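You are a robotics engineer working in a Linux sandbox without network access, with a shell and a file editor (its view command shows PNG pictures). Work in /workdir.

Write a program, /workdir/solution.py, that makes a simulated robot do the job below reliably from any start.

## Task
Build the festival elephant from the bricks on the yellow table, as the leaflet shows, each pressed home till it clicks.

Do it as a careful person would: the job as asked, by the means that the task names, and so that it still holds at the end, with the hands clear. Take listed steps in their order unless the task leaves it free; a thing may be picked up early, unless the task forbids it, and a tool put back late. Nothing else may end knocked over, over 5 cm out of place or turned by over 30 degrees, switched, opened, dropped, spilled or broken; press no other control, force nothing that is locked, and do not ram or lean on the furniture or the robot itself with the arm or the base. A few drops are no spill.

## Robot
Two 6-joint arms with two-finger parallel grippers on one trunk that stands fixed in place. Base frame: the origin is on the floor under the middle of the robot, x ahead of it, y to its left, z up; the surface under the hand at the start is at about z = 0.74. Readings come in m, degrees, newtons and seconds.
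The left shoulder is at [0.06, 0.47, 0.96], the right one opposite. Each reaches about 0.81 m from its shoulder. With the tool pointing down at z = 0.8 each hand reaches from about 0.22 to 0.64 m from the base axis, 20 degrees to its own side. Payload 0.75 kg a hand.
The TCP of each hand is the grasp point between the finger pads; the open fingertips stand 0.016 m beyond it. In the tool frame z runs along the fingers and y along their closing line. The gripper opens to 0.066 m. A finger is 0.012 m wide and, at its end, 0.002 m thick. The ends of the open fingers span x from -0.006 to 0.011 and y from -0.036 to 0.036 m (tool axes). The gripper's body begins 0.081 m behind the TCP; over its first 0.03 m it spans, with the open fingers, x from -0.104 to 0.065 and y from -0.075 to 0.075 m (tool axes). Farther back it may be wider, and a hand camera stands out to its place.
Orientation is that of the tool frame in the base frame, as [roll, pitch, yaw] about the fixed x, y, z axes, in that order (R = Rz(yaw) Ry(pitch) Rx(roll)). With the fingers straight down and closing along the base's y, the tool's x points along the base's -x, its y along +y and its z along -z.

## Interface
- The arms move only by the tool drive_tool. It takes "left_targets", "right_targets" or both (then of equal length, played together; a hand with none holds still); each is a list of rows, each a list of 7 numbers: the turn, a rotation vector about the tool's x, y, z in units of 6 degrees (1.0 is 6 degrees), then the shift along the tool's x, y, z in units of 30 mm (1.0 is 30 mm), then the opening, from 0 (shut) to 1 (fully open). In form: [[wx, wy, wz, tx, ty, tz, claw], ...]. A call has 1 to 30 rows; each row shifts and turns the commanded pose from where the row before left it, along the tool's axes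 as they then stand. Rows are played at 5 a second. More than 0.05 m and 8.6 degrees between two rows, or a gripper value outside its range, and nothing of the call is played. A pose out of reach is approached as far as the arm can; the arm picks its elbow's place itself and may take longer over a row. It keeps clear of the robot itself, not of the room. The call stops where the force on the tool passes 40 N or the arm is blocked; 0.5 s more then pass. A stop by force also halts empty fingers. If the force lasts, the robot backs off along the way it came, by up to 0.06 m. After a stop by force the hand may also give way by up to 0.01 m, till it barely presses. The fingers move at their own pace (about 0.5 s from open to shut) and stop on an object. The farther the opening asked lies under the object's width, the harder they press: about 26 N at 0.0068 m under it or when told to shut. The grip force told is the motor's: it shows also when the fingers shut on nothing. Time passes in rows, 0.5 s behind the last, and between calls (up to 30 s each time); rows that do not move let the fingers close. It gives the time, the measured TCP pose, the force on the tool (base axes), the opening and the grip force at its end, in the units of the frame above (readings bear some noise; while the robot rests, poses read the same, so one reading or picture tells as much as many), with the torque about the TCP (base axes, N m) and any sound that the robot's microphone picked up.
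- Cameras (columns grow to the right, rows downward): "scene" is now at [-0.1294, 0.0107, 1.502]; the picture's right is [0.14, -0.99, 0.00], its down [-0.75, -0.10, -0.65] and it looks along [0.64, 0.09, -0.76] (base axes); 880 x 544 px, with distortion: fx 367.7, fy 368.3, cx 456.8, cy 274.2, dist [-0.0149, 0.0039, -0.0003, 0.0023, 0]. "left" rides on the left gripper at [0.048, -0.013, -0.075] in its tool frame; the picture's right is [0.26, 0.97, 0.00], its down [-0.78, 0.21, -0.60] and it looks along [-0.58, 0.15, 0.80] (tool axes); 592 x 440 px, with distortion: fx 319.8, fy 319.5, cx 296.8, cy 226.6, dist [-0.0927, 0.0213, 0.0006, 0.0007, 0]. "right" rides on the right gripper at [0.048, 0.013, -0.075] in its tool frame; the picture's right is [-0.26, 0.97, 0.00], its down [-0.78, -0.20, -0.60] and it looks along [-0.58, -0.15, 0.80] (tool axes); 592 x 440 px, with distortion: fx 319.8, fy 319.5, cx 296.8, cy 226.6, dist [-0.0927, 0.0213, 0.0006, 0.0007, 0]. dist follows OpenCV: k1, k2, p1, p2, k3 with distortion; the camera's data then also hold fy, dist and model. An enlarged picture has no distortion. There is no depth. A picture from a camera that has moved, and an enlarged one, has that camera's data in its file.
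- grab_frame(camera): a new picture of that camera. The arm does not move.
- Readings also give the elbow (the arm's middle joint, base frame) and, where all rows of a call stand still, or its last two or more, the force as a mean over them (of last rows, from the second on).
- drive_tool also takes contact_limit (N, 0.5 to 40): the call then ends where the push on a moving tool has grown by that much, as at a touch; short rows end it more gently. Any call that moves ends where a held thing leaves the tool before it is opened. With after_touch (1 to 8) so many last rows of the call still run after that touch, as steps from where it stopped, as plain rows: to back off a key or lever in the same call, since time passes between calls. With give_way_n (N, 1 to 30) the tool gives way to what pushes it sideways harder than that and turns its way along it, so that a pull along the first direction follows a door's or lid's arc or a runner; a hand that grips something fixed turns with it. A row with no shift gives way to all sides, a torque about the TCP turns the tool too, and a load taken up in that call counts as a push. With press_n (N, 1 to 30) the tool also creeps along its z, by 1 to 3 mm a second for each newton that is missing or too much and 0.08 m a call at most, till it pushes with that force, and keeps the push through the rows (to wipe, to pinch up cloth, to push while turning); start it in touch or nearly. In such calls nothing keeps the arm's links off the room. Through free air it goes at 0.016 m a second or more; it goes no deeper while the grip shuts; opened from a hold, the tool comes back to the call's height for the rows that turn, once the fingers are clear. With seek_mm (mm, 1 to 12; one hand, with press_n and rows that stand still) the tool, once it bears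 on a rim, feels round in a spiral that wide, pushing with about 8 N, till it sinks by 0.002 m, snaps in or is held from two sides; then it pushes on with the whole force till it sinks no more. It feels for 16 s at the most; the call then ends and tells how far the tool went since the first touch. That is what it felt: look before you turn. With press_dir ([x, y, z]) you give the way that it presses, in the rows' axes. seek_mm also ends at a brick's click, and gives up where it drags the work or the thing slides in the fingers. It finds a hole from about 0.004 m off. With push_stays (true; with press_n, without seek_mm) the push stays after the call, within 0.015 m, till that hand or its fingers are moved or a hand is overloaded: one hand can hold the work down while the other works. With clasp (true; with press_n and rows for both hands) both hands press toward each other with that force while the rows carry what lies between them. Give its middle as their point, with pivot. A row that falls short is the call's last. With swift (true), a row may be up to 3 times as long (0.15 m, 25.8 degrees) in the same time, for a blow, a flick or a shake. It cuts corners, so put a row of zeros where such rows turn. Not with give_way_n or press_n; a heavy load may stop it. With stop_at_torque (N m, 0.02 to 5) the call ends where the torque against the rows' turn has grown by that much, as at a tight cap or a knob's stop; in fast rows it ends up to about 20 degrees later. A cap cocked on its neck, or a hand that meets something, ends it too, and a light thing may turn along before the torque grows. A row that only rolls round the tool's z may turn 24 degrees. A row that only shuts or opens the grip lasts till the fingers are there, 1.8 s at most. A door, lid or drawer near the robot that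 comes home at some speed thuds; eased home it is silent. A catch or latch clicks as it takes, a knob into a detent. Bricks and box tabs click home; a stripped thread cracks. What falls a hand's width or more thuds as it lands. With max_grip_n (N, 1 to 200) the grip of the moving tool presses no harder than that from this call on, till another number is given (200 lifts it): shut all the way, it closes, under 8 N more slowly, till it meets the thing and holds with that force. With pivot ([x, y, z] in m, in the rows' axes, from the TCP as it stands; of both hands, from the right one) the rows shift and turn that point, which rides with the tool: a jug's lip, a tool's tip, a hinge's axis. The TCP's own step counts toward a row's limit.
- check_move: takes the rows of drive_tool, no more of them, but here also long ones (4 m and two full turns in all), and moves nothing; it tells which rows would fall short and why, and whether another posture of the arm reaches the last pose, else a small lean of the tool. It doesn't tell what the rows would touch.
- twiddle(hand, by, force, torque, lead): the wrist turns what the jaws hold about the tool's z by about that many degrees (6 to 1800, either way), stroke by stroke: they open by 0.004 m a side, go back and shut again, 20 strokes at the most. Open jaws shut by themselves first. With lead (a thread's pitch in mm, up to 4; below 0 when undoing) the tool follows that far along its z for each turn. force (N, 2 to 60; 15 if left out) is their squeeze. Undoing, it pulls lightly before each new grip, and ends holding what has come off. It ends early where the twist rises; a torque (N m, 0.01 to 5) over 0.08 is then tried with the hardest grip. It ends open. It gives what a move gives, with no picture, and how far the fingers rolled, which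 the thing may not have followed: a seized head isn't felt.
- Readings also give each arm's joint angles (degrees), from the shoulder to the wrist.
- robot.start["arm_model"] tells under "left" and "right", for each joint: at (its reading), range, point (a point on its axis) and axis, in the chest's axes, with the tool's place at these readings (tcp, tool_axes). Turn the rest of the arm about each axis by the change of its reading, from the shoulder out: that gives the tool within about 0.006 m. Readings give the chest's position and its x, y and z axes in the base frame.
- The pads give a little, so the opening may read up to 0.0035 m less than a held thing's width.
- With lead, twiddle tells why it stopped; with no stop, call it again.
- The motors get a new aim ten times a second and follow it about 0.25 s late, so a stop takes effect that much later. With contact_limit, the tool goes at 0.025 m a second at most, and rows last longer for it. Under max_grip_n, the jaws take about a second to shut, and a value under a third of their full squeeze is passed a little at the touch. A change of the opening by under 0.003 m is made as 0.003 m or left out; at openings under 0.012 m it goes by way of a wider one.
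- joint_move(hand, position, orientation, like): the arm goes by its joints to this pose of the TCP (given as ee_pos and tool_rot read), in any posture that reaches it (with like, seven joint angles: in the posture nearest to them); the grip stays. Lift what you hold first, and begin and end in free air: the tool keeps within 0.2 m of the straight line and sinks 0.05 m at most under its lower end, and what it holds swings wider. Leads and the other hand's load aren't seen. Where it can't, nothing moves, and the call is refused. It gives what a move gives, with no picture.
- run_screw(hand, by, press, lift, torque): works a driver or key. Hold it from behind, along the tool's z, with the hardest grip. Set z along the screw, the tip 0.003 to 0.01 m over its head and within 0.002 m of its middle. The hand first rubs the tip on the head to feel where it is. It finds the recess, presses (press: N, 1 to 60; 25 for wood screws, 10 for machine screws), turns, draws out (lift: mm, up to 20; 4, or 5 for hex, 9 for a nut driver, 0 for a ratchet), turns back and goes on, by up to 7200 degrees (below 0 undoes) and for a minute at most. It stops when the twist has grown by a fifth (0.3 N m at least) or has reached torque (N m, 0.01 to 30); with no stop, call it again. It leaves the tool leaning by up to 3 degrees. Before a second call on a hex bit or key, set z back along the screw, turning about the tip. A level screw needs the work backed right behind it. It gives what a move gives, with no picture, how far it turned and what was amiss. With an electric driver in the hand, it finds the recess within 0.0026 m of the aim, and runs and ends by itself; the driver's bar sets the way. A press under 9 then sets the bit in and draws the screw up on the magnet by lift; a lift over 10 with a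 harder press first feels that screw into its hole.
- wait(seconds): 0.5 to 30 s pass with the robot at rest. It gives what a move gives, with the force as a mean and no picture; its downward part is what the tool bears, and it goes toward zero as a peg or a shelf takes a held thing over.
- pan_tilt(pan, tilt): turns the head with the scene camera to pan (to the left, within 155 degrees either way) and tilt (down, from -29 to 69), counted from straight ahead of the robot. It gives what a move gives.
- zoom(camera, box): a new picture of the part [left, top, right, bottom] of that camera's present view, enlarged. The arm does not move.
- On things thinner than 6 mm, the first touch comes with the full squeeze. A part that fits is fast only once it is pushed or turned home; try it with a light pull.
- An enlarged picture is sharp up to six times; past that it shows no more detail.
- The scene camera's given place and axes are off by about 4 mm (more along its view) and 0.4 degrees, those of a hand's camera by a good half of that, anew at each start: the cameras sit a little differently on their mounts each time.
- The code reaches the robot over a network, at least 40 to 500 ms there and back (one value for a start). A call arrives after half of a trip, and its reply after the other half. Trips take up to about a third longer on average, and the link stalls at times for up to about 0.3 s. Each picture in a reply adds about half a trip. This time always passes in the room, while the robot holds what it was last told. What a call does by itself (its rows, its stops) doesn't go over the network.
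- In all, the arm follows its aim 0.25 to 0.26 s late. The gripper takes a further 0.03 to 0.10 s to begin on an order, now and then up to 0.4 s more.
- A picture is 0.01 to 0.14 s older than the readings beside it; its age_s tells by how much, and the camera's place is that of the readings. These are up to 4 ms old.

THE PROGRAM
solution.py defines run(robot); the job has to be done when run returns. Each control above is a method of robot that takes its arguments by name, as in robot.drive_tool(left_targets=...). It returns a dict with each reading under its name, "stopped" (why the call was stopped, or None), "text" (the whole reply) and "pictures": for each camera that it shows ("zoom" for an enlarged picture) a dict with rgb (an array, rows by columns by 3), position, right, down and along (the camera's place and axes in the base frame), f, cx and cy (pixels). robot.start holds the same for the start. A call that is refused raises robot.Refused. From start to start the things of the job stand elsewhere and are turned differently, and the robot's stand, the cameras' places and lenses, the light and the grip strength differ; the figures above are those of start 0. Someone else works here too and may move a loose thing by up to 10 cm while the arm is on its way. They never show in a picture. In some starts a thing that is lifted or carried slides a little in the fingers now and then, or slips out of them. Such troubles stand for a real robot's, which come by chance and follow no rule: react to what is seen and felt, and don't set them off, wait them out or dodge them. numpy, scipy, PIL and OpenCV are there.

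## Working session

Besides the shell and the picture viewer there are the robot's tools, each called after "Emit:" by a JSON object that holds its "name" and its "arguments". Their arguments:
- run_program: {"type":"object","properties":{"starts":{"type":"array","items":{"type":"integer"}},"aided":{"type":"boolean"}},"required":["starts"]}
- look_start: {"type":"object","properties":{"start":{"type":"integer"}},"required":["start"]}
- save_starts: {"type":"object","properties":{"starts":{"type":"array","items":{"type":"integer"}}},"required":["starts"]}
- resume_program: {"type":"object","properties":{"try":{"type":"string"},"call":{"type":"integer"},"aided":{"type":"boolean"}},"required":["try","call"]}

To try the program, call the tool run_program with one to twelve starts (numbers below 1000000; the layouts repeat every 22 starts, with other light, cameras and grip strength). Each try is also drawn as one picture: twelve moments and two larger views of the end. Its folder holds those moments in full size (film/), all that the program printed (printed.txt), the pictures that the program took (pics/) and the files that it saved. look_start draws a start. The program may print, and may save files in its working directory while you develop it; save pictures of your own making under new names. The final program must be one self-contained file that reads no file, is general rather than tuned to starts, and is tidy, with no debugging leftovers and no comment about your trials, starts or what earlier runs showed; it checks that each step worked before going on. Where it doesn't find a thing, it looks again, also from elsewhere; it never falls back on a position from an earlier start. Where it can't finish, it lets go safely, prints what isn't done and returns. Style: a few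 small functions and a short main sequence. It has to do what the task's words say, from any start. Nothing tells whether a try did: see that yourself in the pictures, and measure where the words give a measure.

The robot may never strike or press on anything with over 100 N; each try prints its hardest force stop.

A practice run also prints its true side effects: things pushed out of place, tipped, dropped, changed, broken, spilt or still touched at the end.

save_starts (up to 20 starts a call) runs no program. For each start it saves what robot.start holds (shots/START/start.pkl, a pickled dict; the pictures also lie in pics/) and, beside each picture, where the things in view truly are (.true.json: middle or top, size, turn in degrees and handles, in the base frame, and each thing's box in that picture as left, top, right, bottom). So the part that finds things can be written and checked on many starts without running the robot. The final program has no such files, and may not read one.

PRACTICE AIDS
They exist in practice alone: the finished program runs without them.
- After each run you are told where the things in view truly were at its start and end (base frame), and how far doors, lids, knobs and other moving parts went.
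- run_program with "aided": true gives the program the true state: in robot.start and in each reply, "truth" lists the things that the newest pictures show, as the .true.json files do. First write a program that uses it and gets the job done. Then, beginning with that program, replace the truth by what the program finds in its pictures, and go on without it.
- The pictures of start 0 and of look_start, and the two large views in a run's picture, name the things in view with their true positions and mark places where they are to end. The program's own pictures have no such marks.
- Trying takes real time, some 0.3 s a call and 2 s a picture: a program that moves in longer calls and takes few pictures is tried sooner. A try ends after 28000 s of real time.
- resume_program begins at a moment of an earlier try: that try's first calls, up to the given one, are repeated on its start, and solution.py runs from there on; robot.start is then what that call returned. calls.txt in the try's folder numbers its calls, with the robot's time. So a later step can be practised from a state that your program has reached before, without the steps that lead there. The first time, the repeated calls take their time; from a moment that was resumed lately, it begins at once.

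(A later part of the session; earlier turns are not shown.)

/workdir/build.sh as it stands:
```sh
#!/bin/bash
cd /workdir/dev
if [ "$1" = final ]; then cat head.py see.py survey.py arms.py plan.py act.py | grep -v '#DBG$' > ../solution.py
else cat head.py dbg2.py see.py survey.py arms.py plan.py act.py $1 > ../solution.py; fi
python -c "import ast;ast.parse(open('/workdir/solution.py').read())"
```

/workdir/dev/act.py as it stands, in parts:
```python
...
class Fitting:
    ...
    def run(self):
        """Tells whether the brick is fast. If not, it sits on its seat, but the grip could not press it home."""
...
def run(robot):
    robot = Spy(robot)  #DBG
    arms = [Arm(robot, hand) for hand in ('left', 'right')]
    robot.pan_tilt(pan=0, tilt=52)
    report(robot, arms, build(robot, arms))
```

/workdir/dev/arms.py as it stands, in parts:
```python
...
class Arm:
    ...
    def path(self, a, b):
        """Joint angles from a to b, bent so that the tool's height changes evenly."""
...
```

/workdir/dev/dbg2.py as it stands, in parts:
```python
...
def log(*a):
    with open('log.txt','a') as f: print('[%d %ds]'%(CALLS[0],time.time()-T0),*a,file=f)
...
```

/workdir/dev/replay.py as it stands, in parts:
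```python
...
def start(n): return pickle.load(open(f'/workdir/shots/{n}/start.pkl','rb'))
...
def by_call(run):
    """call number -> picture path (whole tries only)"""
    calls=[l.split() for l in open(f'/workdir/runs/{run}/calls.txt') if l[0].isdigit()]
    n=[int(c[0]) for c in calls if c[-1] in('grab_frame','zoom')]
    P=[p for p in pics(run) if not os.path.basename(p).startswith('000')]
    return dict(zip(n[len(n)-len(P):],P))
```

```bash
cd /workdir && cat dev/arms.py dev/plan.py
```

```text
# ---------------------------------------------------------------- arms

DOWN = frame(R=np.diag([-1.0, 1.0, -1.0]))
OPEN = 0.066
JOINTS, SIX = [0, 1, 3, 4, 5, 6], np.arange(6)
# Degrees by which each joint comes to rest above its command, after turning down and after turning up.
LAG = np.array([[0.12, 1.9, 0.9, 0.2, 0.1, 0.2], [-0.12, 0.25, 0.0, -0.2, -0.1, -0.2]])
NOISE = np.array([0.012, 0.012, 0.015, 0.003, 0.003, 0.002])  # of a sighting against the survey
STIFFNESS = np.array([1.05, 4.6, 4.0, 0.7, 1.7, 0.7])  # N m per degree


class Chain:
    """The kinematics of one arm, in degrees and in the base frame. Its bias: six joint offsets (radians) and a shift."""

    def __init__(self, start, hand):
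        m = start['arm_model'][hand]
        chest = frame(start['chest position'], np.array(start['chest axes']).T)
        self.at, self.range = np.array(m['at'])[JOINTS], np.array(m['range'])[JOINTS]
        self.points = carry(chest, np.array(m['point'])[JOINTS])
        self.axes = np.array(m['axis'])[JOINTS] @ chest[:3, :3].T
        self.axes /= norm(self.axes, axis=1, keepdims=True)
        self.tool = chest @ frame(m['tcp'], Rot.from_matrix(np.array(m['tool_axes']).T).as_matrix())
        self.wrist, self.bias = carry(inv(self.tool), self.points[4]), np.zeros(9)

    @property
    def shoulder(self):
        return self.points[1] + self.bias[6:]

    def links(self, q):
        T, angles = [frame(self.bias[6:])], np.radians(q - self.at) + self.bias[:6]
        for p, R in zip(self.points, Rot.from_rotvec(self.axes * angles[:, None]).as_matrix()):
            T.append(T[-1] @ frame(p - R @ p, R))
        return np.array(T[1:])

    def forward(self, q):
        return self.links(q)[-1] @ self.tool

    def jacobian(self, q):
        """The tool's turn and shift for a radian of each joint."""
        L = self.links(q)
        axes = np.einsum('nij,nj->ni', L[:, :3, :3], self.axes)
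        points = np.einsum('nij,nj->ni', L[:, :3, :3], self.points) + L[:, :3, 3]
        return np.c_[axes, np.cross(axes, (L[-1] @ self.tool)[:3, 3] - points)].T

    def stretch(self, T):
        return norm(carry(T, self.wrist) - self.shoulder)

    def within(self, T, stretch):
        out = carry(T, self.wrist) - self.shoulder
        return frame(out * min(0, stretch / norm(out) - 1)) @ T

    def joints(self, T, q=None):
        """The joint angles for the pose, or for one as near to it as the arm's length allows."""
        T = self.within(T, 0.595)
        if q is None:
            out = carry(T, self.wrist) - self.shoulder
            q = np.array([-bearing(out), 25, 60, 0, 70, wrap(bearing(T[:, 1]) - 90 - bearing(out))])
        for _ in range(30):
            step = np.degrees(np.linalg.lstsq(self.jacobian(q), gap(self.forward(q), T), rcond=1e-3)[0])
            q = q + step * min(1, 20 / (abs(step).max() + 1e-9))
            if abs(step).max() < 1e-3:
                break
        return np.r_[q[:5], wrap(q[5])]

    def reaches(self, T, stretch=0.572, bend=15):
        """Whether the pose is reached with at most this stretch of the arm and at least this bend of the wrist."""
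        if not 0.2 < self.stretch(T) < stretch:
            return False
        q = self.joints(T)
        return (abs(q - self.range.mean(1)) < np.ptp(self.range, axis=1) / 2 - (5, 1.5, 5, 100, 5, 15)).all() and q[4] > bend


def finger_solids(tool, width):
    return [hull(carry(tool, np.vstack([box((-0.008, 0.008), (width / 2 - 0.001, width / 2 + 0.004), (0.018,)),
                                        box((-0.024, 0.024), (width / 2 - 0.001, width / 2 + 0.036), (-0.062,))]) * (1, s, 1)))
            for s in (-1, 1)]


def hand_points(width):
    """Points on the fingers and points on the rest of the hand, in the tool's frame."""
    fingers = [box(np.array([-1, 0, 1]) * (0.006 + 0.018 * t), np.array([-1, 1]) * (width / 2 + 0.002 + 0.021 * t),
                   (0.018 - 0.068 * t,)) for t in np.linspace(0, 1.3, 12)]
    body = [box((-0.025, 0.025), np.linspace(-0.076, 0.076, 7), (-0.077, -0.1)),
            box((0.04, 0.062), (-0.025, 0, 0.025), (-0.065, -0.085)),
            box((-0.108, -0.085, -0.06), (-0.022, 0, 0.022), (-0.087, -0.11)),
            box((-0.035, 0.035), (-0.03, 0, 0.03), (-0.13, -0.16, -0.2))]
    return np.vstack(fingers), np.vstack(body)


def clearance(tool, width, solids):
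    """How far the hand stays from the solids, less an allowance for its wobble. Its body has to keep off the table."""
    fingers, body = hand_points(width)
    P = np.vstack([fingers, body])
    if carry(tool, body)[:, 2].min() < TABLE + 0.01:
        return -0.01
    return (solids.distance(carry(tool, P)) - 0.06 * norm(P, axis=1)).min()


class Arm:
    """One arm. The robot reads and is commanded by the chain of its motors; the true chain is learned from pictures."""

    def __init__(self, robot, hand):
        self.robot, self.hand, self.motors, self.chain = robot, hand, Chain(robot.start, hand), Chain(robot.start, hand)
        self.opening, self.lag, self.clicks = OPEN, LAG.copy(), 0
        usual = self.motors.joints(flat(0.42, self.motors.shoulder[1] / 2, 0.8) @ DOWN)
        self.equations = [np.c_[np.diag(1 / np.radians([3, 2, 2, 6, 3, 3])), np.zeros((6, 4))],
                          np.c_[self.motors.jacobian(usual)[3:], np.eye(3), np.zeros(3)] / 0.008]
        self.read(robot.start)
        self.aim, self.mount = self.q, inv(self.pose) @ camera(robot.start['pictures'][hand])

    def read(self, reply):
        h = self.hand
        told = frame(reply[h + '_ee_pos'], Rot.from_euler('xyz', reply[h + '_tool_rot'], degrees=True).as_matrix())
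        self.q = self.motors.joints(told, np.array(reply[h + '_joint angles'])[JOINTS])
        self.width, self.force = reply[h + '_width'], np.array(reply[h + '_force'])
        self.clicks += 'click' in str(reply.get('heard'))
        if reply['stopped']:
            self.aim = self.q
            raise Setback(f"the {h} hand was stopped: {reply['stopped']}")

    @property
    def pose(self):
        return self.chain.forward(self.q)

    def calibrate(self, seen, known, doubt):
        """Learn from where a thing is seen and where it is known to be; returns the seen pose, corrected.

        The thing may have been moved, so a wide gap is only believed when it shows again after a new survey."""
        if norm((seen - known)[:3, 3]) > 0.013 + 0.008 * doubt:
            raise Setback('a thing seems to have moved')
        J, relative = self.chain.jacobian(self.q), inv(self.pose) @ seen
        A = np.c_[np.r_[J[:3], J[3:] + np.cross(J[:3].T, (seen - self.pose)[:3, 3]).T], np.eye(6)[:, 3:]]
        self.equations.append(np.c_[A, gap(seen, known) + A @ self.chain.bias] / NOISE[:, None])
        E = np.vstack(self.equations)
        weight = np.ones(len(E))
        for _ in range(6):
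            self.chain.bias = np.linalg.solve(E[:, :9].T * weight @ E[:, :9], E[:, :9].T * weight @ E[:, 9])
            weight[9:] = 1 / (1 + (E[9:, :9] @ self.chain.bias - E[9:, 9]) ** 2 / 4)
        log('  bias', np.degrees(self.chain.bias[:6]).round(1), (self.chain.bias[6:] * 1000).round(1)) if len(self.equations) % 6 == 3 else 0  #DBG
        return self.pose @ relative

    def drive(self, rows, **how):
        rows = [[float(v) for v in row] + [float(self.opening / OPEN)] for row in rows]
        self.read(self.robot.drive_tool(**{self.hand + '_targets': rows}, **how))

    def command(self, q):
        q = np.clip(q, *(self.motors.range + (0.5, -0.5)).T)
        T = self.motors.forward(q)
        reply = self.robot.joint_move(hand=self.hand, position=T[:3, 3].tolist(), like=np.insert(q, 2, 0).tolist(),
                                      orientation=Rot.from_matrix(T[:3, :3]).as_euler('xyz', degrees=True).tolist())
        self.aim = q
        self.read(reply)

    def step(self, goal, gain=0.0):
        """A short move to these joint angles. Each joint is led by its lag, which is learned with this gain."""
        moves, way = abs(goal - self.q) > 0.04, (goal > self.q).astype(int)
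        self.command(np.where(moves, goal - self.lag[way, SIX], self.aim))
        self.lag[way, SIX] += gain * moves * np.clip(self.q - goal, -0.7, 0.7)

    def move(self, T):
        self.step(self.chain.joints(T, self.q))

    def approach(self, T, back, gain):
        """Come to the pose from one that is shifted by back, with every joint turning, which repeats most closely."""
        goal = self.chain.joints(T, self.q)
        off = self.chain.joints(frame(back) @ T, goal) - goal
        off = np.where(abs(off) > 0.02, np.sign(off), -1) * np.maximum(abs(off), (0.35, 0.4, 0.4, 0.5, 0.4, 0.5))
        self.command(goal + off - self.lag[(off > 0).astype(int), SIX])
        self.step(goal, gain)

    def path(self, a, b):
        """Joint angles from a to b, bent so that the tool's height changes evenly."""
        A, B = self.chain.forward(a), self.chain.forward(b)
        n = int(max(apart(A, B)[0] / 0.025, abs(b - a).max() / 6, apart(A, B)[1] / 6, (A - B)[2, 3] / 0.013)) + 1
        for t in np.arange(1, n + 1) / n:
            q = a + t * (b - a)
            T = self.chain.forward(q)
            yield self.chain.joints(raised(T, A[2, 3] + t * (B - A)[2, 3] - T[2, 3]), q)

    def glide(self, *poses):
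        """A long move through these poses."""
        rows, q, aim = [], self.q, self.aim
        for T in poses:
            for goal in self.path(q, self.chain.joints(T)):
                ahead = np.where(abs(goal - q) > 0.04, goal - LAG[(goal > q).astype(int), SIX], aim)
                shift, angle = apart(self.motors.forward(aim), self.motors.forward(ahead))
                n = int(max(shift / 0.046, angle / 8)) + 1
                steps = [self.motors.forward(aim + (ahead - aim) * i / n) for i in range(n + 1)]
                rows += [twist(inv(A) @ B) / np.repeat([np.radians(6), 0.03], 3) for A, B in zip(steps, steps[1:])]
                q, aim = goal, ahead
        for i in range(0, len(rows), 30):
            self.drive(rows[i:i + 30])
        self.aim = aim

    def cross(self, T, height):
        """Rise to this height of the tool, go over to the pose and come down on it."""
        self.glide(*[raised(P, max(0, height - P[2, 3])) for P in (self.pose, T)], T)

    def push(self):
        """Press straight down, harder and harder, till a click is heard or the force is high. Yields after each rise."""
        clicks, lead = self.clicks, -self.chain.jacobian(self.q)[5] / STIFFNESS
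        rest = np.where([0, 1, 1, 0, 0, 0], self.q - LAG[1], self.aim)
        for force in range(7, 56, 6):
            self.command(rest + lead * force)
            log('press', force, self.force)  #DBG
            if self.clicks > clicks or self.force[2] > 33:
                break
            yield force
        self.command(self.q - LAG.mean(0))

    def grip(self, opening):
        self.opening = min(opening, OPEN)
        self.drive([np.zeros(6)] * 2)

    def park(self):
        q = self.chain.joints(flat(0.30, self.chain.shoulder[1], 1.05) @ DOWN)
        if abs(q - self.q).max() > 5:
            if self.pose[2, 3] < 0.92:
                self.glide(raised(self.pose, 0.94 - self.pose[2, 3]))
            self.command(q)

    def look(self):
        pic = self.robot.grab_frame(camera=self.hand)['pictures'][self.hand]
        told = camera(pic) @ inv(self.mount)
        self.q = self.motors.joints(told, self.q)
        return View(pic, finger_solids(self.pose, self.width), self.pose @ inv(told))


# ---------------------------------------------------------------- planning

Grasp = namedtuple('Grasp', 'cost arm hold width roll')  # hold: the tool's pose in the brick's frame
Tug = namedtuple('Tug', 'arm hold opening shut shift')  # shut: whether the fingers close on the thing
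TILTS, SHIFTS = (0, 10, -10, 20, -20, 30, -30, -37), (0, 0.016, -0.016)
SPARE = 0.016  # by which the fingers stand wider than a brick as they come down


def pinch(part, x, yaw, tilt):
    """The tool's pose on a brick, with the fingertips at its walls, tilted about their closing line."""
    height = max(part.top - 0.01, 0.009) + 0.0035 * abs(np.sin(np.radians(tilt)))
    return flat(x, 0, height, yaw) @ DOWN @ turn(0, tilt, 0) @ flat(0, 0, -0.012)


def tilt_of(T):
    return np.degrees(np.arcsin(np.clip(T[2, 0], -1, 1)))


def backed(T, by):
    return T @ flat(0, 0, -by)


def righting(part, hold):
    """How a brick in this hold is to be laid, with the cost: a tumbled one is rolled as far upright as the hand can lean."""
    up = part.rest[:3, 2]
    axis = np.cross(up if up[2] > -0.99 else -hold[:3, 2], (0, 0, 1))
    for angle in range(90, 44 if part.top > 0.03 else 79, -5) if norm(axis) > 0.1 else ():
        roll = turn(*axis / norm(axis) * angle) @ flat(0, 0, -part.top / 2)
        roll = raised(roll, -carry(roll, part.envelope)[:, 2].min())
        if carry(roll @ hold, hand_points(OPEN)[1])[:, 2].min() > 0.012:
            return (90 - angle) / 15, roll
    return 6 * (part.form == 'tumbled'), np.eye(4)


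def grasps(table, brick, arms, tilts, shifts=(0,)):
    """The ways in which the brick can be taken, the easiest first."""
    part, solids, found = brick.part, table.obstacles(brick), []
    for yaw, tilt, x in product(range(0, 360, 90), tilts + (38, -48) * (part.form == 'tumbled'), shifts):
        hold, width = pinch(part, x, yaw, tilt), 2 * part.half[int(yaw % 180 == 0)]
        on_slope = part.upright.form == 'slope' and abs(part.rest[:3, 0] @ hold[:3, 1]) > 0.5
        if width > 0.04 or on_slope or abs(x) > part.half[0] - 0.007 and x:
            continue
        T, (cost, roll) = brick.pose @ hold, righting(part, hold)
        room = min(clearance(T, width + SPARE, solids), clearance(backed(T, 0.06), OPEN, solids))
        cost += abs(tilt) / 40 + abs(x) / 0.03 + 100 * max(0, 0.012 - room) + (width < 0.02) / 2
        found += [Grasp(cost + abs(arm.chain.joints(T)[5]) / 400 + table.whim(), arm, hold, width, roll)
                  for arm in arms if room > 0 and arm.chain.reaches(T)]
    return sorted(found, key=lambda grasp: grasp.cost)


def direct_way(table, step, bricks, arm):
    """One of the bricks, a grasp and a pose on the plate with which the step is done in one carry; or None."""
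    ways = []
    for brick in (b for b in bricks if b.part is step.part):
        for grasp, yaw in product(grasps(table, brick, [arm], (0,)), range(0, 360, step.part.period)):
            seat = step.slot @ turn(0, 0, yaw)
            T, (shift, angle) = table.plate @ seat @ grasp.hold, apart(brick.pose, table.plate @ seat)
            if abs((table.plate @ step.slot)[:3, 1] @ T[:3, 1]) > 0.9 and arm.chain.reaches(T, 0.568):
                ways.append((grasp.cost + abs(arm.chain.joints(T)[5]) / 200 + angle * (shift < 0.008), brick, grasp, seat))
    return min(ways, key=lambda way: way[0])[1:] if ways else None


def span(arm, P):
    return norm(P[..., :2] - arm.chain.shoulder[:2], axis=-1)


def well_turned(part, place, builder):
    """Whether the builder can go on from there: with a slope either way round, with a tumbled brick by rolling it."""
    angle = abs(wrap(bearing(place[:, 0]) - bearing(place[:3, 3] - builder.chain.shoulder)))
    if part.form == 'tumbled':
        return place[2, 2] < 0.99 or angle < 35
    return part.period < 360 or 28 < angle < 152


def relay_way(table, brick, arms, builder, merit, avoid=False):
    """A grasp and a free place to lay the brick. Merit rates points of the table; it is infinite where they won't do."""
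    spacing, solids = table.spacing(brick, avoid), table.obstacles(brick)
    points, room = GRID[::8, ::8].reshape(-1, 3), spacing[::8, ::8].ravel()
    away = norm(points - brick.pose[:3, 3], axis=1)
    cost = merit(points) + away + 20 * np.maximum(0, norm(brick.part.half) + 0.035 - room)
    usable = np.isfinite(cost) & (room > brick.part.half.min() + 0.02) & (points[:, 0] > 0.265) & (away > 0.02)
    rim, ways = brick.part.model.points[::4], []
    for grasp in grasps(table, brick, arms, TILTS, SHIFTS)[:24]:
        hold = grasp.roll @ grasp.hold
        near = np.flatnonzero(usable & (span(grasp.arm, points) < 0.57 + 0.2 * norm(hold[:2, 2])))
        for i, yaw in product(near[np.argsort(cost[near])][:150], (0, 30, -30, 60, -60, 90, -90)):
            heading = bearing(points[i] - grasp.arm.chain.shoulder) + yaw
            place = flat(*points[i], heading - bearing(-hold[:, 0]) + 180 * (hold[2, 0] > 0.05)) @ grasp.roll
            T = place @ grasp.hold
            if (well_turned(brick.part, place, builder) and grasp.arm.chain.stretch(T) < 0.572
                    and spacing[cell(carry(place, rim))].min() > 0.022
                    and clearance(T, grasp.width + SPARE, solids) > 0.01 and grasp.arm.chain.reaches(T)):
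                ways.append((grasp.cost + cost[i], grasp, place))
                break
    return min(ways, key=lambda way: way[0])[1:] if ways else None


def sweep(bodies, shift, margin):
    """The cells that these bodies pass over as they slide."""
    return grown(footprint([np.vstack([P, P + shift]) for P in bodies]), margin)


def handy(points, arm, other, slack=0.0):
    """Whether a plate there suits this arm and leaves room for the other to pass bricks over."""
    return (abs(span(arm, points) - 0.405) < 0.045 + slack) & (span(other, points) > 0.74 - slack) & (points[..., 0] > 0.34 - slack)


def plate_ways(table, arms):
    """Arms and shifts that would bring the plate to a handy place, the least work first."""
    here, bodies, ways = table.plate[:3, 3], table.stage.bulk(table.plate)[:1], []
    points = GRID[::10, ::10].reshape(-1, 3)
    for arm, other in (arms, arms[::-1]):
        passes = sum(span(arm, b.pose[:3, 3]) > 0.57 for b in table.bricks)
        shifts = points[handy(points, arm, other)] - here
        for shift in shifts[np.argsort(norm(shifts, axis=1))][:70]:
            lane = sweep(bodies, shift, 0.018)
            if not (footprint([bodies[0] + shift]) & table.large).any() and not any((lane & u).any() for u in table.unknown):
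                ways.append((norm(shift) + 0.06 * len(table.bricks_on(lane)) + 0.03 * passes, arm, shift, lane))
    return [way[1:] for way in sorted(ways, key=lambda way: way[0])]


def plate_touch(table, arm, shift):
    """The tool's pose on the plate, in the plate's frame, with both open fingertips on it; None if there is none."""
    solids, ways = table.obstacles(table.plate), []
    for x, y, yaw, tilt in product((0, 0.04, -0.04), (0, 0.036, -0.036), range(0, 360, 15), (0, -12, -24, -34, -42)):
        hold = flat(x, y, PLATE_H - 0.002, yaw) @ DOWN @ turn(0, tilt, 0) @ flat(0, 0, -0.018)
        T = table.plate @ hold
        if ((abs(carry(hold, box((0,), (-0.034, 0.034), (0.018,)))[:, :2]) < PLATE.half - 0.005).all()
                and arm.chain.stretch(T) < 0.56 and clearance(T, OPEN, solids) > 0.003):
            ways.append((np.hypot(x, y) / 0.02 - tilt / 30 + abs(wrap(bearing(-T[:, 0]) - bearing(T[:3, 3] - arm.chain.shoulder))) / 90, hold))
    holds = (hold for _, hold in sorted(ways, key=lambda way: way[0]))
    return next((h for h in holds if all(arm.chain.reaches(frame(s) @ table.plate @ h) for s in (0 * shift, shift))), None)


def tug_holds(part):
    """Holds for drawing a brick along, with their cost: pinched low, even askew, or hooked over its far edge."""
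    fold = 2 if part.half[0] > 0.02 else 4
    for yaw, tilt in product(range(0, 360, 10), (0, -25, -40, -50)):
        tool = DOWN @ turn(0, tilt, 0) @ flat(0, 0, -0.012)
        skew = abs(wrap(yaw * fold)) / fold * (part.form != 'round')
        if skew <= 30:
            for x in np.unique(np.array([-1, 0, 1]) * max(0, part.half[0] - 0.016)):
                yield skew / 30 - tilt / 50 + abs(x) / 0.1, flat(x, 0, 0.012, yaw) @ tool, 0.048 + 0.0006 * skew, True
        elif skew >= 60 and tilt <= -40:
            depth = part.half[1] / np.sin(np.radians(skew)) + 0.008
            yield 4.5 - skew / 30, turn(0, 0, yaw) @ flat(depth, 0, 0.02) @ tool, 0.02, False


def tug_way(table, brick, arms):
    """For a brick that can't be lifted where it lies: a way to draw it off, and the lane that has to be free for that."""
    solids, spacing, holds, ways = table.obstacles(*table.bricks), table.spacing(brick), [], []
    for arm, (cost, hold, opening, shut) in product(arms, tug_holds(brick.part)):
        T = brick.pose @ hold
        if arm.chain.reaches(T, 0.588) and clearance(T, opening, solids) > 0:
            holds.append((cost + 40 * max(0, arm.chain.stretch(T) - 0.56) + 3 * table.whim(), arm, hold, opening, shut))
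    for cost, arm, hold, opening, shut in sorted(holds, key=lambda h: h[0])[:24]:
        T = brick.pose @ hold
        fingers, body = (carry(T, P) for P in hand_points(opening))
        low = [P[P[:, 2] < TABLE + 0.03] for P in (fingers, body)] + brick.part.model.bulk(brick.pose)
        for yaw, length in product((0, 35, -35, 70, -70) if shut else (0,), (0.035, 0.07, 0.13)):
            shift = turn(0, 0, bearing(T[:, 0]) + yaw)[:3, 0] * length
            end, lane = brick.pose[:3, 3] + shift, sweep([P for P in low if len(P)], shift, 0.005)
            if (end[0] > 0.24 and all(clearance(frame(shift * t) @ T, opening, solids) > 0 for t in (0.5, 1))
                    and arm.chain.reaches(frame(shift) @ T, bend=7)):
                lack = max(0, span(arm, end) - 0.56) + max(0, 0.05 - spacing[cell(end)]) / 2
                work = 50 * lack + 8 * length + 2.5 * len(table.bricks_on(lane, brick))
                ways.append((cost + work, Tug(arm, hold, opening, shut, shift), lane))
    return min(ways, key=lambda way: way[0])[1:] if ways else None
```

```bash
cd /workdir && cat summ.py res.py dev/replay.py dev/ed.py dev/r10.py; ls runs/040_start88; ./build.sh
```

```text
import sys,re,glob
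for f in [g for r in sys.argv[1:] for g in sorted(glob.glob(f'/workdir/runs/{r}*/log.txt'))]:
    print('==',f.split('/')[3]); out=[]
    for l in open(f):
        m=re.match(r'\[(\d+) (\d+)s\] (.*)',l.rstrip())
        if not m: continue
        t=m.group(3)
        if t.startswith('!!'): out.append('\n   '+m.group(1)+' '+t[:130])
        elif t.startswith(('PUT','RELAY','PLATE','TUG','TIP','FALLEN','NUDGE','THUMB','STRAY','SWEEP','PULL')): out.append('\n'+m.group(1)+' '+re.sub(r'\s+',' ',t).replace('grey ','').replace('0.','.').replace('[ ','[')[:70]+':')
        elif t.startswith('SURVEY') and 'array' in t: out.append(' <unk'+re.sub(r'[^\d.,-]','',t.split('unknown')[1])+'>')
        elif t.startswith('sight'): out.append(' s'+t.split('(')[0].split()[-1][2:])
        elif t.startswith('  q '): out.append('.')
        elif t.startswith('lowered'): out.append('L')
        elif t.startswith('press'): out.append('p')
        elif t.startswith('JAM'): out.append('JAM')
        elif t.startswith('HEARD'): out.append('*' if 'click' in t else '<'+t+'>')
        elif t.startswith('gripped'): out.append(' G')
    print(''.join(out))
"""res.py START FILE : debug build + FILE, whose go(robot) runs with robot.start patched for a resume."""
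import sys,pickle,subprocess,numpy as np
S=pickle.load(open(f'/workdir/shots/{int(sys.argv[1])}/start.pkl','rb'))
def plain(x):
    if isinstance(x,dict): return {k:plain(v) for k,v in x.items() if k not in('rgb','text','truth')}
    return np.asarray(x).tolist() if isinstance(x,(np.ndarray,list,tuple)) else x
extra='\nSTART0=%r\n'%plain(S)+open(sys.argv[2]).read()+'''
_run=run
def run(robot):
    robot=Spy(robot); robot.start=START0
    arms=[Arm(robot,h) for h in ('left','right')]
    r=robot.wait(seconds=0.5)
    for a in arms:
        a.read(r); a.aim=a.q; a.opening=OPEN if a.width>0.06 else 0 if r[a.hand+'_finger_force']>5 else a.width
    go(robot,arms)
'''
open('/workdir/dev/_extra.py','w').write(extra); subprocess.run(['/workdir/build.sh','_extra.py'])
import sys,glob,json,re,pickle,os
sys.path.insert(0,'/workdir/dev')
import numpy as np, cv2
def load_lib(path='/workdir/solution.py'):
    import types
    L=types.ModuleType('L'); exec(compile(open(path).read(),path,'exec'),L.__dict__); return L
def pic(p):
    d=json.load(open(p[:-4]+'.json')); d['rgb']=cv2.imread(p)[...,::-1].copy(); return d
def pics(run): return sorted(glob.glob(f'/workdir/runs/{run}/pics/*.png'),key=lambda p:int(os.path.basename(p).split('_')[0]))
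def start(n): return pickle.load(open(f'/workdir/shots/{n}/start.pkl','rb'))
def surveys(run):
    """lists of zoom tiles, one per survey"""
    out=[]
    for p in pics(run):
        if p.endswith('_scene.png'): out.append([])
        elif p.endswith('_zoom.png') and out: out[-1].append(p)
    return [o for o in out if len(o)==8]
def by_call(run):
    """call number -> picture path (whole tries only)"""
    calls=[l.split() for l in open(f'/workdir/runs/{run}/calls.txt') if l[0].isdigit()]
    n=[int(c[0]) for c in calls if c[-1] in('grab_frame','zoom')]
    P=[p for p in pics(run) if not os.path.basename(p).startswith('000')]
    return dict(zip(n[len(n)-len(P):],P))
def sub(f,a,b):
    s=open(f).read(); assert s.count(a)==1,(f,a,s.count(a)); open(f,'w').write(s.replace(a,b))
def between(f,a,b,new):
    s=open(f).read(); assert s.count(a)==1,(f,a,s.count(a)); i=s.index(a); j=s.index(b,i+1) if b else len(s); open(f,'w').write(s[:i]+new+s[j:])

_drive, _carry = Arm.drive, Load.carry_over
DROP = dict(rng=None, on=False, done=set(), steps=None)
def drive(self, rows, **how):
    if DROP['on'] and len(rows) >= 6:
        DROP['on'] = False
        k = int(DROP['rng'].integers(max(4, len(rows) - 8), len(rows)))
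        rows = list(rows) + [np.zeros(6)] * 2
        rows = [[float(v) for v in row] + [0.0 if i < k else 0.8] for i, row in enumerate(rows[:k + 2])]
        self.read(self.robot.drive_tool(**{self.hand + '_targets': rows}))
        self.aim = self.q
        raise Setback('TEST DROP row %d at %s' % (k, self.pose[:3, 3]))
    return _drive(self, rows, **how)
def carry_over(self, B):
    n = self.table.built
    if self.table.over_plate(B[:3, 3]) and n in DROP['steps'] and n not in DROP['done']:
        DROP['done'].add(n); DROP['on'] = True
    try:
        _carry(self, B)
    finally:
        DROP['on'] = False
Arm.drive, Load.carry_over = drive, carry_over
_run = run
def run(robot):
    DROP['rng'] = np.random.default_rng(int(robot.start['pictures']['scene']['rgb'].sum()) % 100000)
    DROP['steps'] = set(DROP['rng'].choice(11, 4, replace=False).tolist())
    _run(robot)
calls.txt
dump_409_held.pkl
dump_412_held.pkl
dump_451_plate.pkl
dump_577_sight.pkl
dump_616_sight.pkl
dump_618_sight.pkl
dump_621_sight.pkl
film
film.png
log.txt
pics
printed.txt
solution.py
```

```bash
cd /workdir && awk -F'[][ ]' '$2>=360 && $2<=470' runs/040_start88/log.txt | cut -c1-200
```

```text
[375 424s] SURVEY 4 plate q 0.84 [0.418 0.185] 7 [] unknown []
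[377 429s] sight green plate 0.83 (0.9 -0.5 -0.4 | 0.3 -0.4 0.1)
[377 429s]   bias [-0.9 -0.6  0.7  4.6  1.1 -0.5] [ 9.   2.8 -0.6]
[377 429s] PUT 4 grey 1x2 left [0.293 0.2  ]
[380 432s] sight grey 1x2 0.84 (-2.4 2.1 -1.3 | -0.3 0.3 0.1)
[382 434s] sight grey 1x2 0.84 (0.1 0.7 0.5 | -0.1 -0.4 -0.2)
[382 434s] off (1.7 -1.6 -31.4 | -0.5 0.2 -0.1)
[384 435s] sight grey 1x2 0.81 (0.1 0.1 0.3 | 0.3 -0.1 0.1)
[384 435s] off (0.4 -0.5 -0.6 | -0.2 0.4 0.3)
[385 436s] gripped 0.0306 (-2.0 2.0 -0.2 | -0.1 -0.2 -0.1)
[387 443s] first (1.0 -1.2 0.2 | 0.3 -0.2 0.0)
[387 443s]   q 0.68 0.82 (0.8 2.0 50.4 | 0.1 -0.4 0.3) H (0.6 2.2 -0.5 | 0.2 0.2 0.2) F [-2.3  1.9  0. ]
[389 445s]   q 0.75 0.83 (-0.7 0.4 15.8 | -0.3 0.2 0.1) H (0.6 2.2 -0.5 | 0.2 0.2 0.2) F [0.5 0.4 1.7]
[392 447s]   q 0.75 0.86 (-0.7 -0.3 5.1 | 0.1 0.1 0.3) H (0.6 2.2 -0.5 | 0.2 0.2 0.2) F [0.4 0.2 0.9]
[395 449s]   q 0.75 0.84 (0.2 0.1 6.0 | -0.0 -0.0 -0.1) H (0.6 2.2 -0.5 | 0.2 0.2 0.2) F [0.5 0.3 1.6]
[396 450s] lowered
[397 451s] press 7 [ 1.8 -0.5  5.8]
[398 452s]   q 0.69 0.81 (0.2 0.3 -0.2 | -0.2 -0.2 -0.2) H (0.7 2.2 -0.5 | 0.1 0.0 0.2) F [ 1.8 -0.5  5.8]
[399 453s] press 13 [ 3.7 -2.5 12.3]
[400 454s] press 19 [ 2.8 -0.9 19.5]
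[401 455s] press 25 [ 3.5 -1.7 24.2]
[402 456s] press 31 [ 3.1 -1.7 27.3]
[403 456s] press 37 [ 5.4 -3.4 29.8]
[404 457s] press 43 [ 4.5 -1.6 17.1]
[405 459s] press 49 [ 7.1 -4.5 27.8]
[406 460s] press 55 [ 8.5 -4.6 28.4]
[412 476s] !! the grey 1x2 cannot be made out in the fingers 
[426 491s] SURVEY 4 plate q 0.85 [0.344 0.23 ] 6 [] unknown []
[428 496s] sight green plate 0.76 (-2.4 0.9 -0.7 | 0.0 0.2 0.1)
[429 497s]    stray grey 1x2 0.0107 0.85 True
[429 498s]    stray grey 1x2 0.0299 0.85 True
[429 498s] STRAY grey 1x2 (-0.0 0.1 1.1 | 1.3 -1.3 179.6)
[429 498s] PUT 4 grey 1x2 left [0.296 0.201]
[431 500s] sight grey 1x2 0.87 (-2.1 0.7 -0.4 | -0.2 0.0 -0.2)
[433 501s] sight grey 1x2 0.86 (-0.4 0.4 -0.3 | 0.6 0.5 0.3)
[433 501s] off (0.1 0.5 -32.7 | 0.6 -0.1 0.2)
[435 502s] sight grey 1x2 0.81 (0.2 0.1 0.5 | -0.7 -0.3 -0.7)
[435 502s] off (0.1 -0.8 -1.3 | -0.8 -0.0 -0.6)
[436 504s] gripped 0.0306 (-2.0 1.0 -0.0 | -0.3 0.2 -0.6)
[437 507s] first (-2.6 2.6 0.3 | -0.1 0.1 -0.6)
[437 507s]   q 0.74 0.83 (0.2 0.4 -0.3 | -0.0 -0.3 -0.1) H (0.7 2.1 -1.6 | 0.1 0.4 -0.4) F [-1.6  0.5 12.1]
[438 509s] lowered
[439 509s] press 7 [-0.9 -0.1 12.3]
[440 511s]   q 0.72 0.83 (0.2 0.4 -0.4 | 0.0 -0.2 -0.1) H (0.7 2.2 -1.7 | 0.2 0.5 -0.4) F [-0.9 -0.1 12.3]
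[441 512s] press 13 [-0.5 -0.8 20.2]
[442 513s] press 19 [ 0.2 -0.7 20.6]
[443 514s] press 25 [ 0.3 -1.7 25.6]
[444 514s] press 31 [ 2.5 -3.9 26.1]
[445 515s] press 37 [ 4.9 -5.1 28.4]
[446 516s] press 43 [ 6.  -6.8 29.2]
[447 517s] press 49 [ 5.4 -7.3 30. ]
[448 518s] press 55 [ 5.8 -7.4 33.9]
[450 520s] HEARD pop
[451 528s] plate 0.52 (-1.0 -1.4 10.2 | -0.7 0.2 -0.2)
[455 535s] laid (-0.4 -1.5 -3.5 | 0.3 -0.1 0.3) [-3.9  5.5 20.9]
[459 538s] !! the plate is not where it was seen 
```

```bash
cd /workdir && sed -n '395,415p;446,452p' runs/040_start88/calls.txt; cat mont.py; python - <<'E'
import sys; sys.path.insert(0,'dev')
from replay import *
b=by_call('040_start88'); ks=[k for k in b if 394<=k<=413 or 428<=k<=455]; print({k:b[k][-16:] for k in ks})
import subprocess
subprocess.run(['python','mont.py','3','1']+[b[k] for k in (395,398,409,412,429,451)])
E
```

```text
395 398.3 s grab_frame
396 399.4 s joint_move
397 400.3 s joint_move
398 400.5 s grab_frame
399 401.6 s joint_move
400 402.6 s joint_move
401 403.4 s joint_move
402 404.3 s joint_move
403 405.2 s joint_move
404 406.1 s joint_move
405 407.0 s joint_move
406 407.9 s joint_move
407 408.8 s joint_move
408 409.7 s joint_move
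409 409.9 s grab_frame
410 417.1 s drive_tool
411 417.9 s drive_tool
412 418.1 s grab_frame
413 419.8 s drive_tool
414 421.1 s drive_tool
415 422.4 s drive_tool
446 448.0 s joint_move
447 448.9 s joint_move
448 449.7 s joint_move
449 450.7 s joint_move
450 451.6 s joint_move
451 451.7 s grab_frame
452 456.5 s drive_tool
import sys
from PIL import Image
def mont(files,out,cols=2,scale=1.0):
    ims=[Image.open(f).convert('RGB') for f in files]
    W=max(i.size[0] for i in ims); H=max(i.size[1] for i in ims)
    rows=(len(ims)+cols-1)//cols
    m=Image.new('RGB',(W*cols,H*rows))
    for k,im in enumerate(ims): m.paste(im,((k%cols)*W,(k//cols)*H))
    if scale!=1: m=m.resize((int(m.size[0]*scale),int(m.size[1]*scale)),Image.LANCZOS)
    m.save(out)
if __name__=='__main__':
    mont(sys.argv[3:], 'pics/m1.png', int(sys.argv[1]), float(sys.argv[2]))
{395: 'ics/429_left.png', 398: 'ics/432_left.png', 409: 'ics/443_left.png', 412: 'ics/447_left.png', 428: 'ics/463_left.png', 429: 'ics/464_left.png', 431: 'ics/466_left.png', 433: 'ics/468_left.png', 435: 'ics/470_left.png', 437: 'ics/472_left.png', 440: 'ics/475_left.png', 451: 'ics/487_left.png', 453: 'ics/489_left.png'}
```

View /workdir/pics/m1.png

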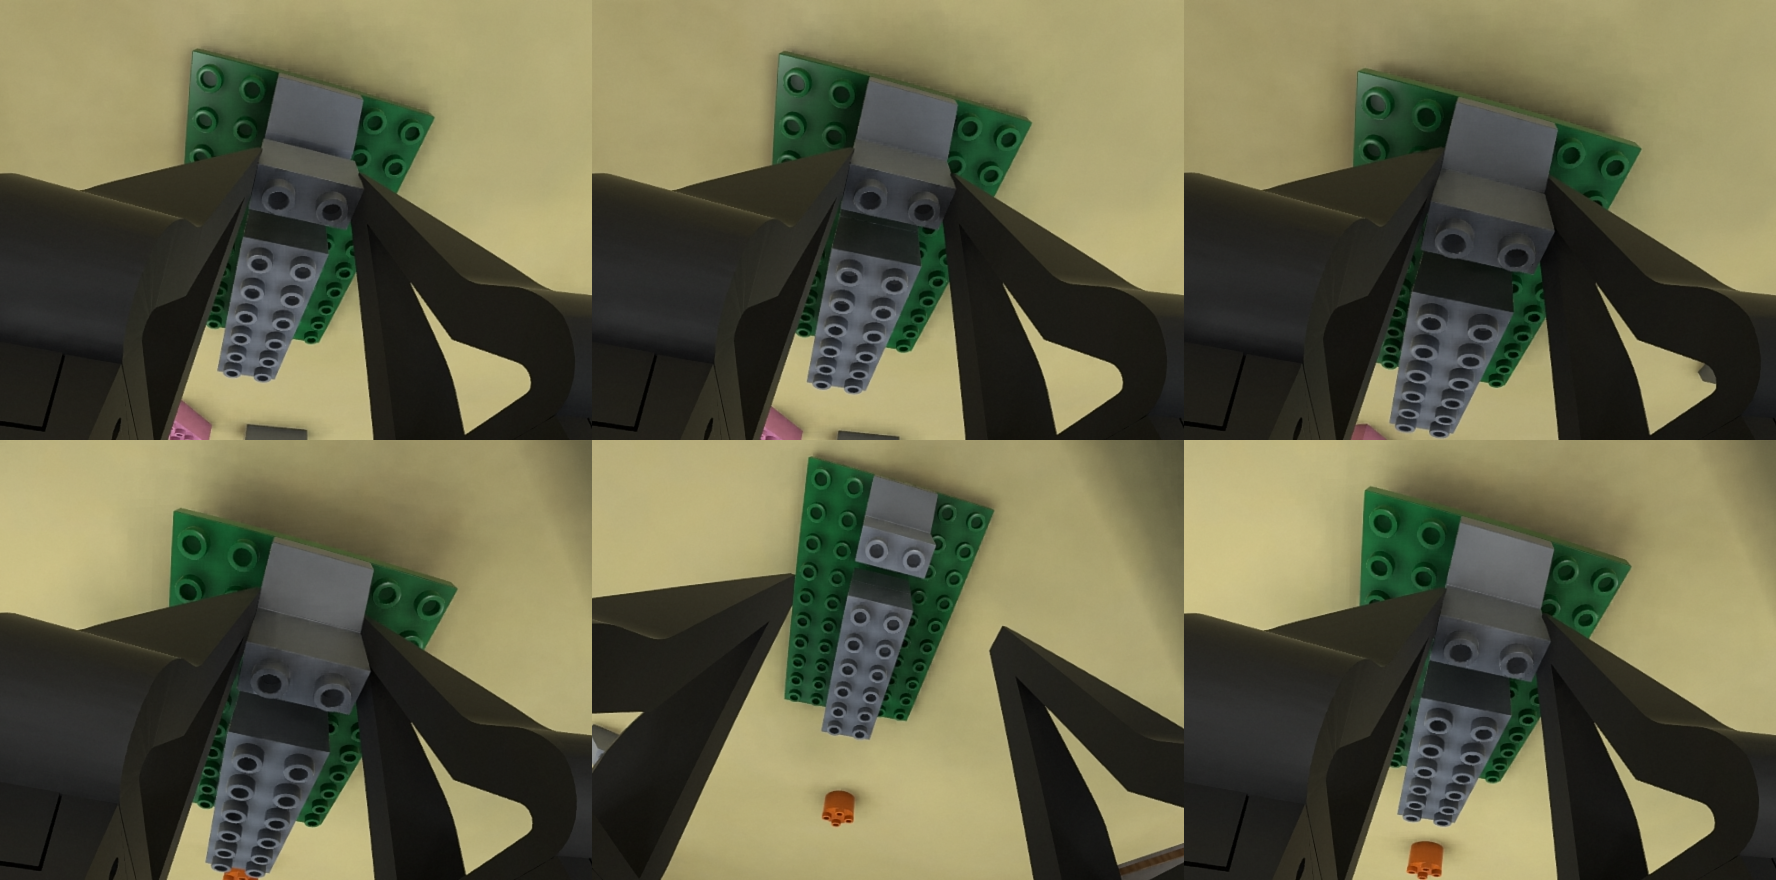

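```bash
cd /workdir && cat > dev/t56.py <<'E'
import re,glob,sys,collections
import numpy as np
rows=[]
for f in sorted(sum((glob.glob(f'/workdir/runs/{r}*/log.txt') for r in sys.argv[1:]),[])):
    part=None; h=None; pr=[]; low=False
    for l in open(f):
        m=re.match(r'\[(\d+) (\d+)s\] (.*)',l.rstrip())
        if not m: continue
        t=m.group(3)
        if t.startswith('PUT'): part=' '.join(t.split()[1:4]); low=False
        elif t.startswith('lowered'): low=True; pr=[]; hs=[]; 
        elif t.startswith('  q ') and low: hs.append(float(t.split('(')[1].split()[2]))
        elif t.startswith('press') and low: pr.append(float(t.split('[')[1].strip(']').split()[-1]))
        elif t.startswith('HEARD click'):
            rows.append((part,f.split('/')[3],'click',list(pr) if low else 'early',list(hs) if low else [])); low=False
        elif (t.startswith('PULL') or t.startswith('!!')) and low and len(pr)>2:
            rows.append((part,f.split('/')[3],t[:30],list(pr),list(hs))); low=False
by=collections.defaultdict(list)
for r in rows: by[r[0]].append(r)
for p in sorted(by,key=lambda s:int(s.split()[0])):
    c=[r for r in by[p] if r[2]=='click']
    print(p,len(c),'force before click:',sorted(round(r[3][-1]) if r[3] and r[3]!='early' else 0 for r in c))
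    print('     last height:',sorted(r[4][-1] for r in c if r[4]))
    for r in by[p]:
        if r[2]!='click': print('    !',r[1:])
E
python dev/t56.py 02 03 04
```

```text
0 grey 2x2 30 force before click: [10, 10, 10, 10, 10, 10, 10, 10, 10, 10, 10, 11, 11, 11, 11, 11, 11, 11, 11, 11, 11, 11, 11, 12, 12, 12, 12, 12, 12, 20]
     last height: [0.6, 0.8, 1.0, 1.3, 1.4, 1.5, 1.9, 2.3, 2.5, 2.6, 2.6, 2.7, 2.7, 2.7, 2.8, 2.8, 2.9, 2.9, 2.9, 2.9, 3.0, 3.0, 3.0, 3.0, 3.0, 3.1, 3.1, 3.1, 3.2, 3.3]
    ! ('039_start14', 'PULL True 0.009374177749271406', [10.4, 11.6, 18.6, 22.2, 28.8, 34.0], [3.3, 0.7, 0.5])
1 grey 2x2 27 force before click: [8, 9, 10, 10, 10, 10, 10, 10, 10, 11, 11, 11, 11, 11, 11, 11, 11, 12, 12, 12, 12, 12, 12, 13, 14, 17, 18]
     last height: [0.4, 0.8, 2.2, 2.4, 2.4, 2.6, 2.7, 2.7, 2.7, 2.7, 2.9, 2.9, 2.9, 2.9, 3.0, 3.0, 3.0, 3.0, 3.0, 3.0, 3.1, 3.1, 3.1, 3.1, 3.2, 3.3, 3.3]
    ! ('025_start11', '!! the left hand was stopped: ', [8.4, 10.3, 17.2, 21.0, 26.3, 35.6, 7.2, 17.1, 19.5, 27.2, 28.6, 32.8], [3.6, 0.9, 0.6, 0.6, 0.6])
    ! ('029_start3', 'PULL True 0.008689829915941472', [9.7, 11.1, 18.9, 25.4, 29.2, 30.1], [3.2, 0.8, 0.8])
    ! ('036_start4', 'PULL True 0.010412621025261304', [10.8, 11.0, 20.4, 22.6, 28.4, 33.5], [3.0, 0.4, 0.3])
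    ! ('039_start17', 'PULL True 0.009013138385325026', [10.3, 10.9, 19.3, 24.4, 25.2, 26.6, 29.4, 34.4], [3.3, 0.7, 0.4])
2 grey 2x6 29 force before click: [14, 16, 16, 16, 17, 18, 18, 18, 18, 18, 18, 19, 19, 19, 19, 19, 20, 20, 20, 21, 21, 22, 22, 22, 23, 23, 24, 26, 28]
     last height: [0.4, 0.5, 0.7, 0.8, 1.9, 2.1, 2.2, 2.7, 2.7, 2.7, 2.8, 2.9, 2.9, 2.9, 2.9, 3.0, 3.0, 3.1, 3.1, 3.1, 3.2, 3.2, 3.2, 3.3, 3.3, 3.4, 3.4, 3.4, 3.6]
3 grey slope 29 force before click: [9, 9, 10, 10, 10, 10, 11, 11, 11, 11, 11, 11, 11, 11, 11, 12, 12, 12, 12, 12, 12, 12, 13, 14, 17, 17, 18, 20, 20]
     last height: [0.3, 0.5, 0.5, 0.6, 0.7, 0.8, 1.0, 1.0, 1.1, 1.3, 1.5, 2.2, 2.4, 2.7, 2.7, 2.7, 3.0, 3.0, 3.0, 3.0, 3.1, 3.1, 3.1, 3.1, 3.2, 3.2, 3.2, 3.2, 3.4]
4 grey 1x2 28 force before click: [0, 0, 0, 0, 0, 0, 0, 0, 0, 0, 0, 0, 0, 4, 4, 5, 6, 6, 6, 6, 6, 6, 6, 8, 8, 14, 16, 26]
     last height: [0.2, 0.3, 0.4, 0.6, 0.6, 0.6, 0.8, 0.9, 1.0, 1.0, 1.3, 1.8, 1.9, 2.0, 2.0]
    ! ('040_start88', '!! the grey 1x2 cannot be made', [5.8, 12.3, 19.5, 24.2, 27.3, 29.8, 17.1, 27.8, 28.4], [-0.2])
    ! ('040_start88', '!! the plate is not where it w', [12.3, 20.2, 20.6, 25.6, 26.1, 28.4, 29.2, 30.0, 33.9], [-0.4])
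5 red 2x4 27 force before click: [16, 16, 16, 17, 18, 18, 18, 18, 18, 18, 19, 19, 20, 20, 20, 20, 20, 20, 20, 21, 22, 23, 24, 24, 25, 26, 28]
     last height: [0.4, 2.1, 2.2, 2.4, 2.5, 2.6, 2.6, 2.6, 2.7, 2.8, 2.8, 2.8, 2.8, 2.8, 2.8, 2.9, 2.9, 2.9, 2.9, 2.9, 2.9, 2.9, 3.0, 3.0, 3.0, 3.0, 3.1]
6 grey 2x4 27 force before click: [10, 11, 12, 12, 12, 12, 13, 13, 13, 14, 14, 14, 14, 14, 14, 14, 15, 15, 15, 15, 15, 16, 16, 19, 22, 22, 35]
     last height: [0.6, 0.7, 0.8, 0.8, 0.9, 0.9, 1.1, 1.5, 1.9, 2.1, 2.2, 2.3, 2.3, 2.7, 2.7, 2.8, 2.8, 2.8, 2.9, 2.9, 2.9, 2.9, 2.9, 3.0, 3.0, 3.2, 3.2]
7 pink 2x4 27 force before click: [8, 9, 9, 10, 10, 10, 10, 10, 10, 10, 10, 10, 10, 10, 10, 10, 10, 10, 11, 11, 11, 11, 11, 11, 11, 11, 11]
     last height: [1.0, 1.9, 2.1, 2.3, 2.3, 2.4, 2.4, 2.7, 2.9, 2.9, 2.9, 2.9, 2.9, 2.9, 2.9, 3.0, 3.0, 3.0, 3.1, 3.1, 3.1, 3.1, 3.2, 3.2, 3.3, 3.3, 3.4]
8 grey slope 26 force before click: [9, 9, 9, 10, 10, 10, 10, 10, 10, 10, 10, 11, 11, 11, 11, 12, 12, 12, 12, 13, 14, 15, 17, 20, 23, 23]
     last height: [0.6, 1.8, 1.9, 2.1, 2.2, 2.2, 2.3, 2.3, 2.3, 2.4, 2.6, 2.6, 2.6, 2.6, 2.7, 2.7, 2.7, 2.7, 2.7, 2.7, 2.8, 2.8, 2.8, 2.9, 3.0, 3.0]
9 blue 2x2 25 force before click: [9, 9, 10, 10, 10, 10, 10, 10, 10, 10, 11, 11, 11, 11, 11, 11, 11, 11, 12, 12, 13, 15, 16, 17, 27]
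     last height: [-0.3, 0.6, 0.6, 1.8, 1.9, 1.9, 2.2, 2.2, 2.3, 2.3, 2.4, 2.4, 2.4, 2.5, 2.5, 2.6, 2.6, 2.6, 2.7, 2.7, 2.8, 2.8, 2.9, 2.9, 3.0]
10 orange round 22 force before click: [9, 9, 9, 10, 10, 10, 10, 10, 10, 10, 10, 10, 11, 11, 11, 11, 12, 12, 12, 13, 17, 17]
     last height: [0.0, 0.9, 1.4, 1.7, 2.0, 2.0, 2.1, 2.2, 2.3, 2.3, 2.4, 2.4, 2.4, 2.5, 2.5, 2.5, 2.6, 2.6, 2.7, 2.8, 2.8, 3.1]
```

```bash
cd /workdir && cat > solution.py <<'E'
import time
def run(robot):
    print('start', robot.start.get('heard'), robot.start.get('time'))
    r=robot.grab_frame(camera='left'); print([k for k in r], repr(r['text'])[:600])
    r=robot.wait(seconds=1); print(r.get('heard'), r['time'], r['left_force'])
E
```

```text
(no output)
```

Emit:
{"name": "resume_program", "arguments": {"try": "040_start88", "call": 397}}

```text
start 88: the program ran to its end; ended at 402 s after 2 calls; force stops 0; side effects: elephant is still touched; picture: runs/046_start88/film.png
truly, at the start (base frame, m): green base plate middle [0.514, 0.044, 0.745], turned -89.0 degrees; grey two-by-two brick middle [0.623, 0.08, 0.752], turned -113.0 degrees; grey two-by-two brick middle [0.586, -0.113, 0.752], turned -100.0 degrees; grey two-by-six brick middle [0.628, 0.362, 0.752], turned 173.0 degrees; grey two-by-two sloped brick middle [0.605, 0.148, 0.752], turned -82.0 degrees; grey one-by-two brick middle [0.292, 0.201, 0.752], turned 121.0 degrees; red two-by-four brick middle [0.478, -0.149, 0.752], turned 122.0 degrees; grey two-by-four brick middle [0.468, -0.078, 0.752], turned -179.0 degrees; pink two-by-four brick middle [0.371, -0.058, 0.752], turned 122.0 degrees; grey two-by-two sloped brick middle [0.424, 0.414, 0.752], turned -21.0 degrees; blue two-by-two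 brick middle [0.394, 0.14, 0.752], turned 96.0 degrees; orange round brick middle [0.534, 0.21, 0.752], turned -37.0 degrees
truly, at the end (base frame, m): green base plate middle [0.417, 0.187, 0.745], turned -91.0 degrees; grey two-by-two brick middle [0.416, 0.139, 0.758], turned 89.0 degrees; grey two-by-two brick middle [0.417, 0.203, 0.758], turned -91.0 degrees; grey two-by-six brick middle [0.416, 0.171, 0.777], turned 89.0 degrees; grey two-by-two sloped brick middle [0.605, 0.148, 0.752], turned -82.0 degrees; grey one-by-two brick middle [0.418, 0.243, 0.777], turned -1.0 degrees; red two-by-four brick middle [0.478, -0.149, 0.752], turned 122.0 degrees; grey two-by-four brick middle [0.468, -0.078, 0.752], turned -179.0 degrees; pink two-by-four brick middle [0.371, -0.058, 0.752], turned 122.0 degrees; grey two-by-two sloped brick middle [0.418, 0.251, 0.758], turned 89.0 degrees; blue two-by-two brick middle [0.301, 0.05, 0.752], turned 120.0 degrees; orange round brick middle [0.52, 0.357, 0.752], turned -15.0 degrees
start None 400.3
['stopped', 'text', 'taken', 'pictures'] 'taken'
None 402.2 [2.6, -1.7, 6.4]
```

```bash
cd /workdir && cat > solution.py <<'E'
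import time
def run(robot):
    print('start', robot.start.get('heard'), robot.start.get('time'))
    r=robot.wait(seconds=0.5); print(r.get('heard'), r['time'], r['left_force'])
    r=robot.wait(seconds=2); print(r.get('heard'), r['time'], r['left_force'])
E
```

```text
(no output)
```

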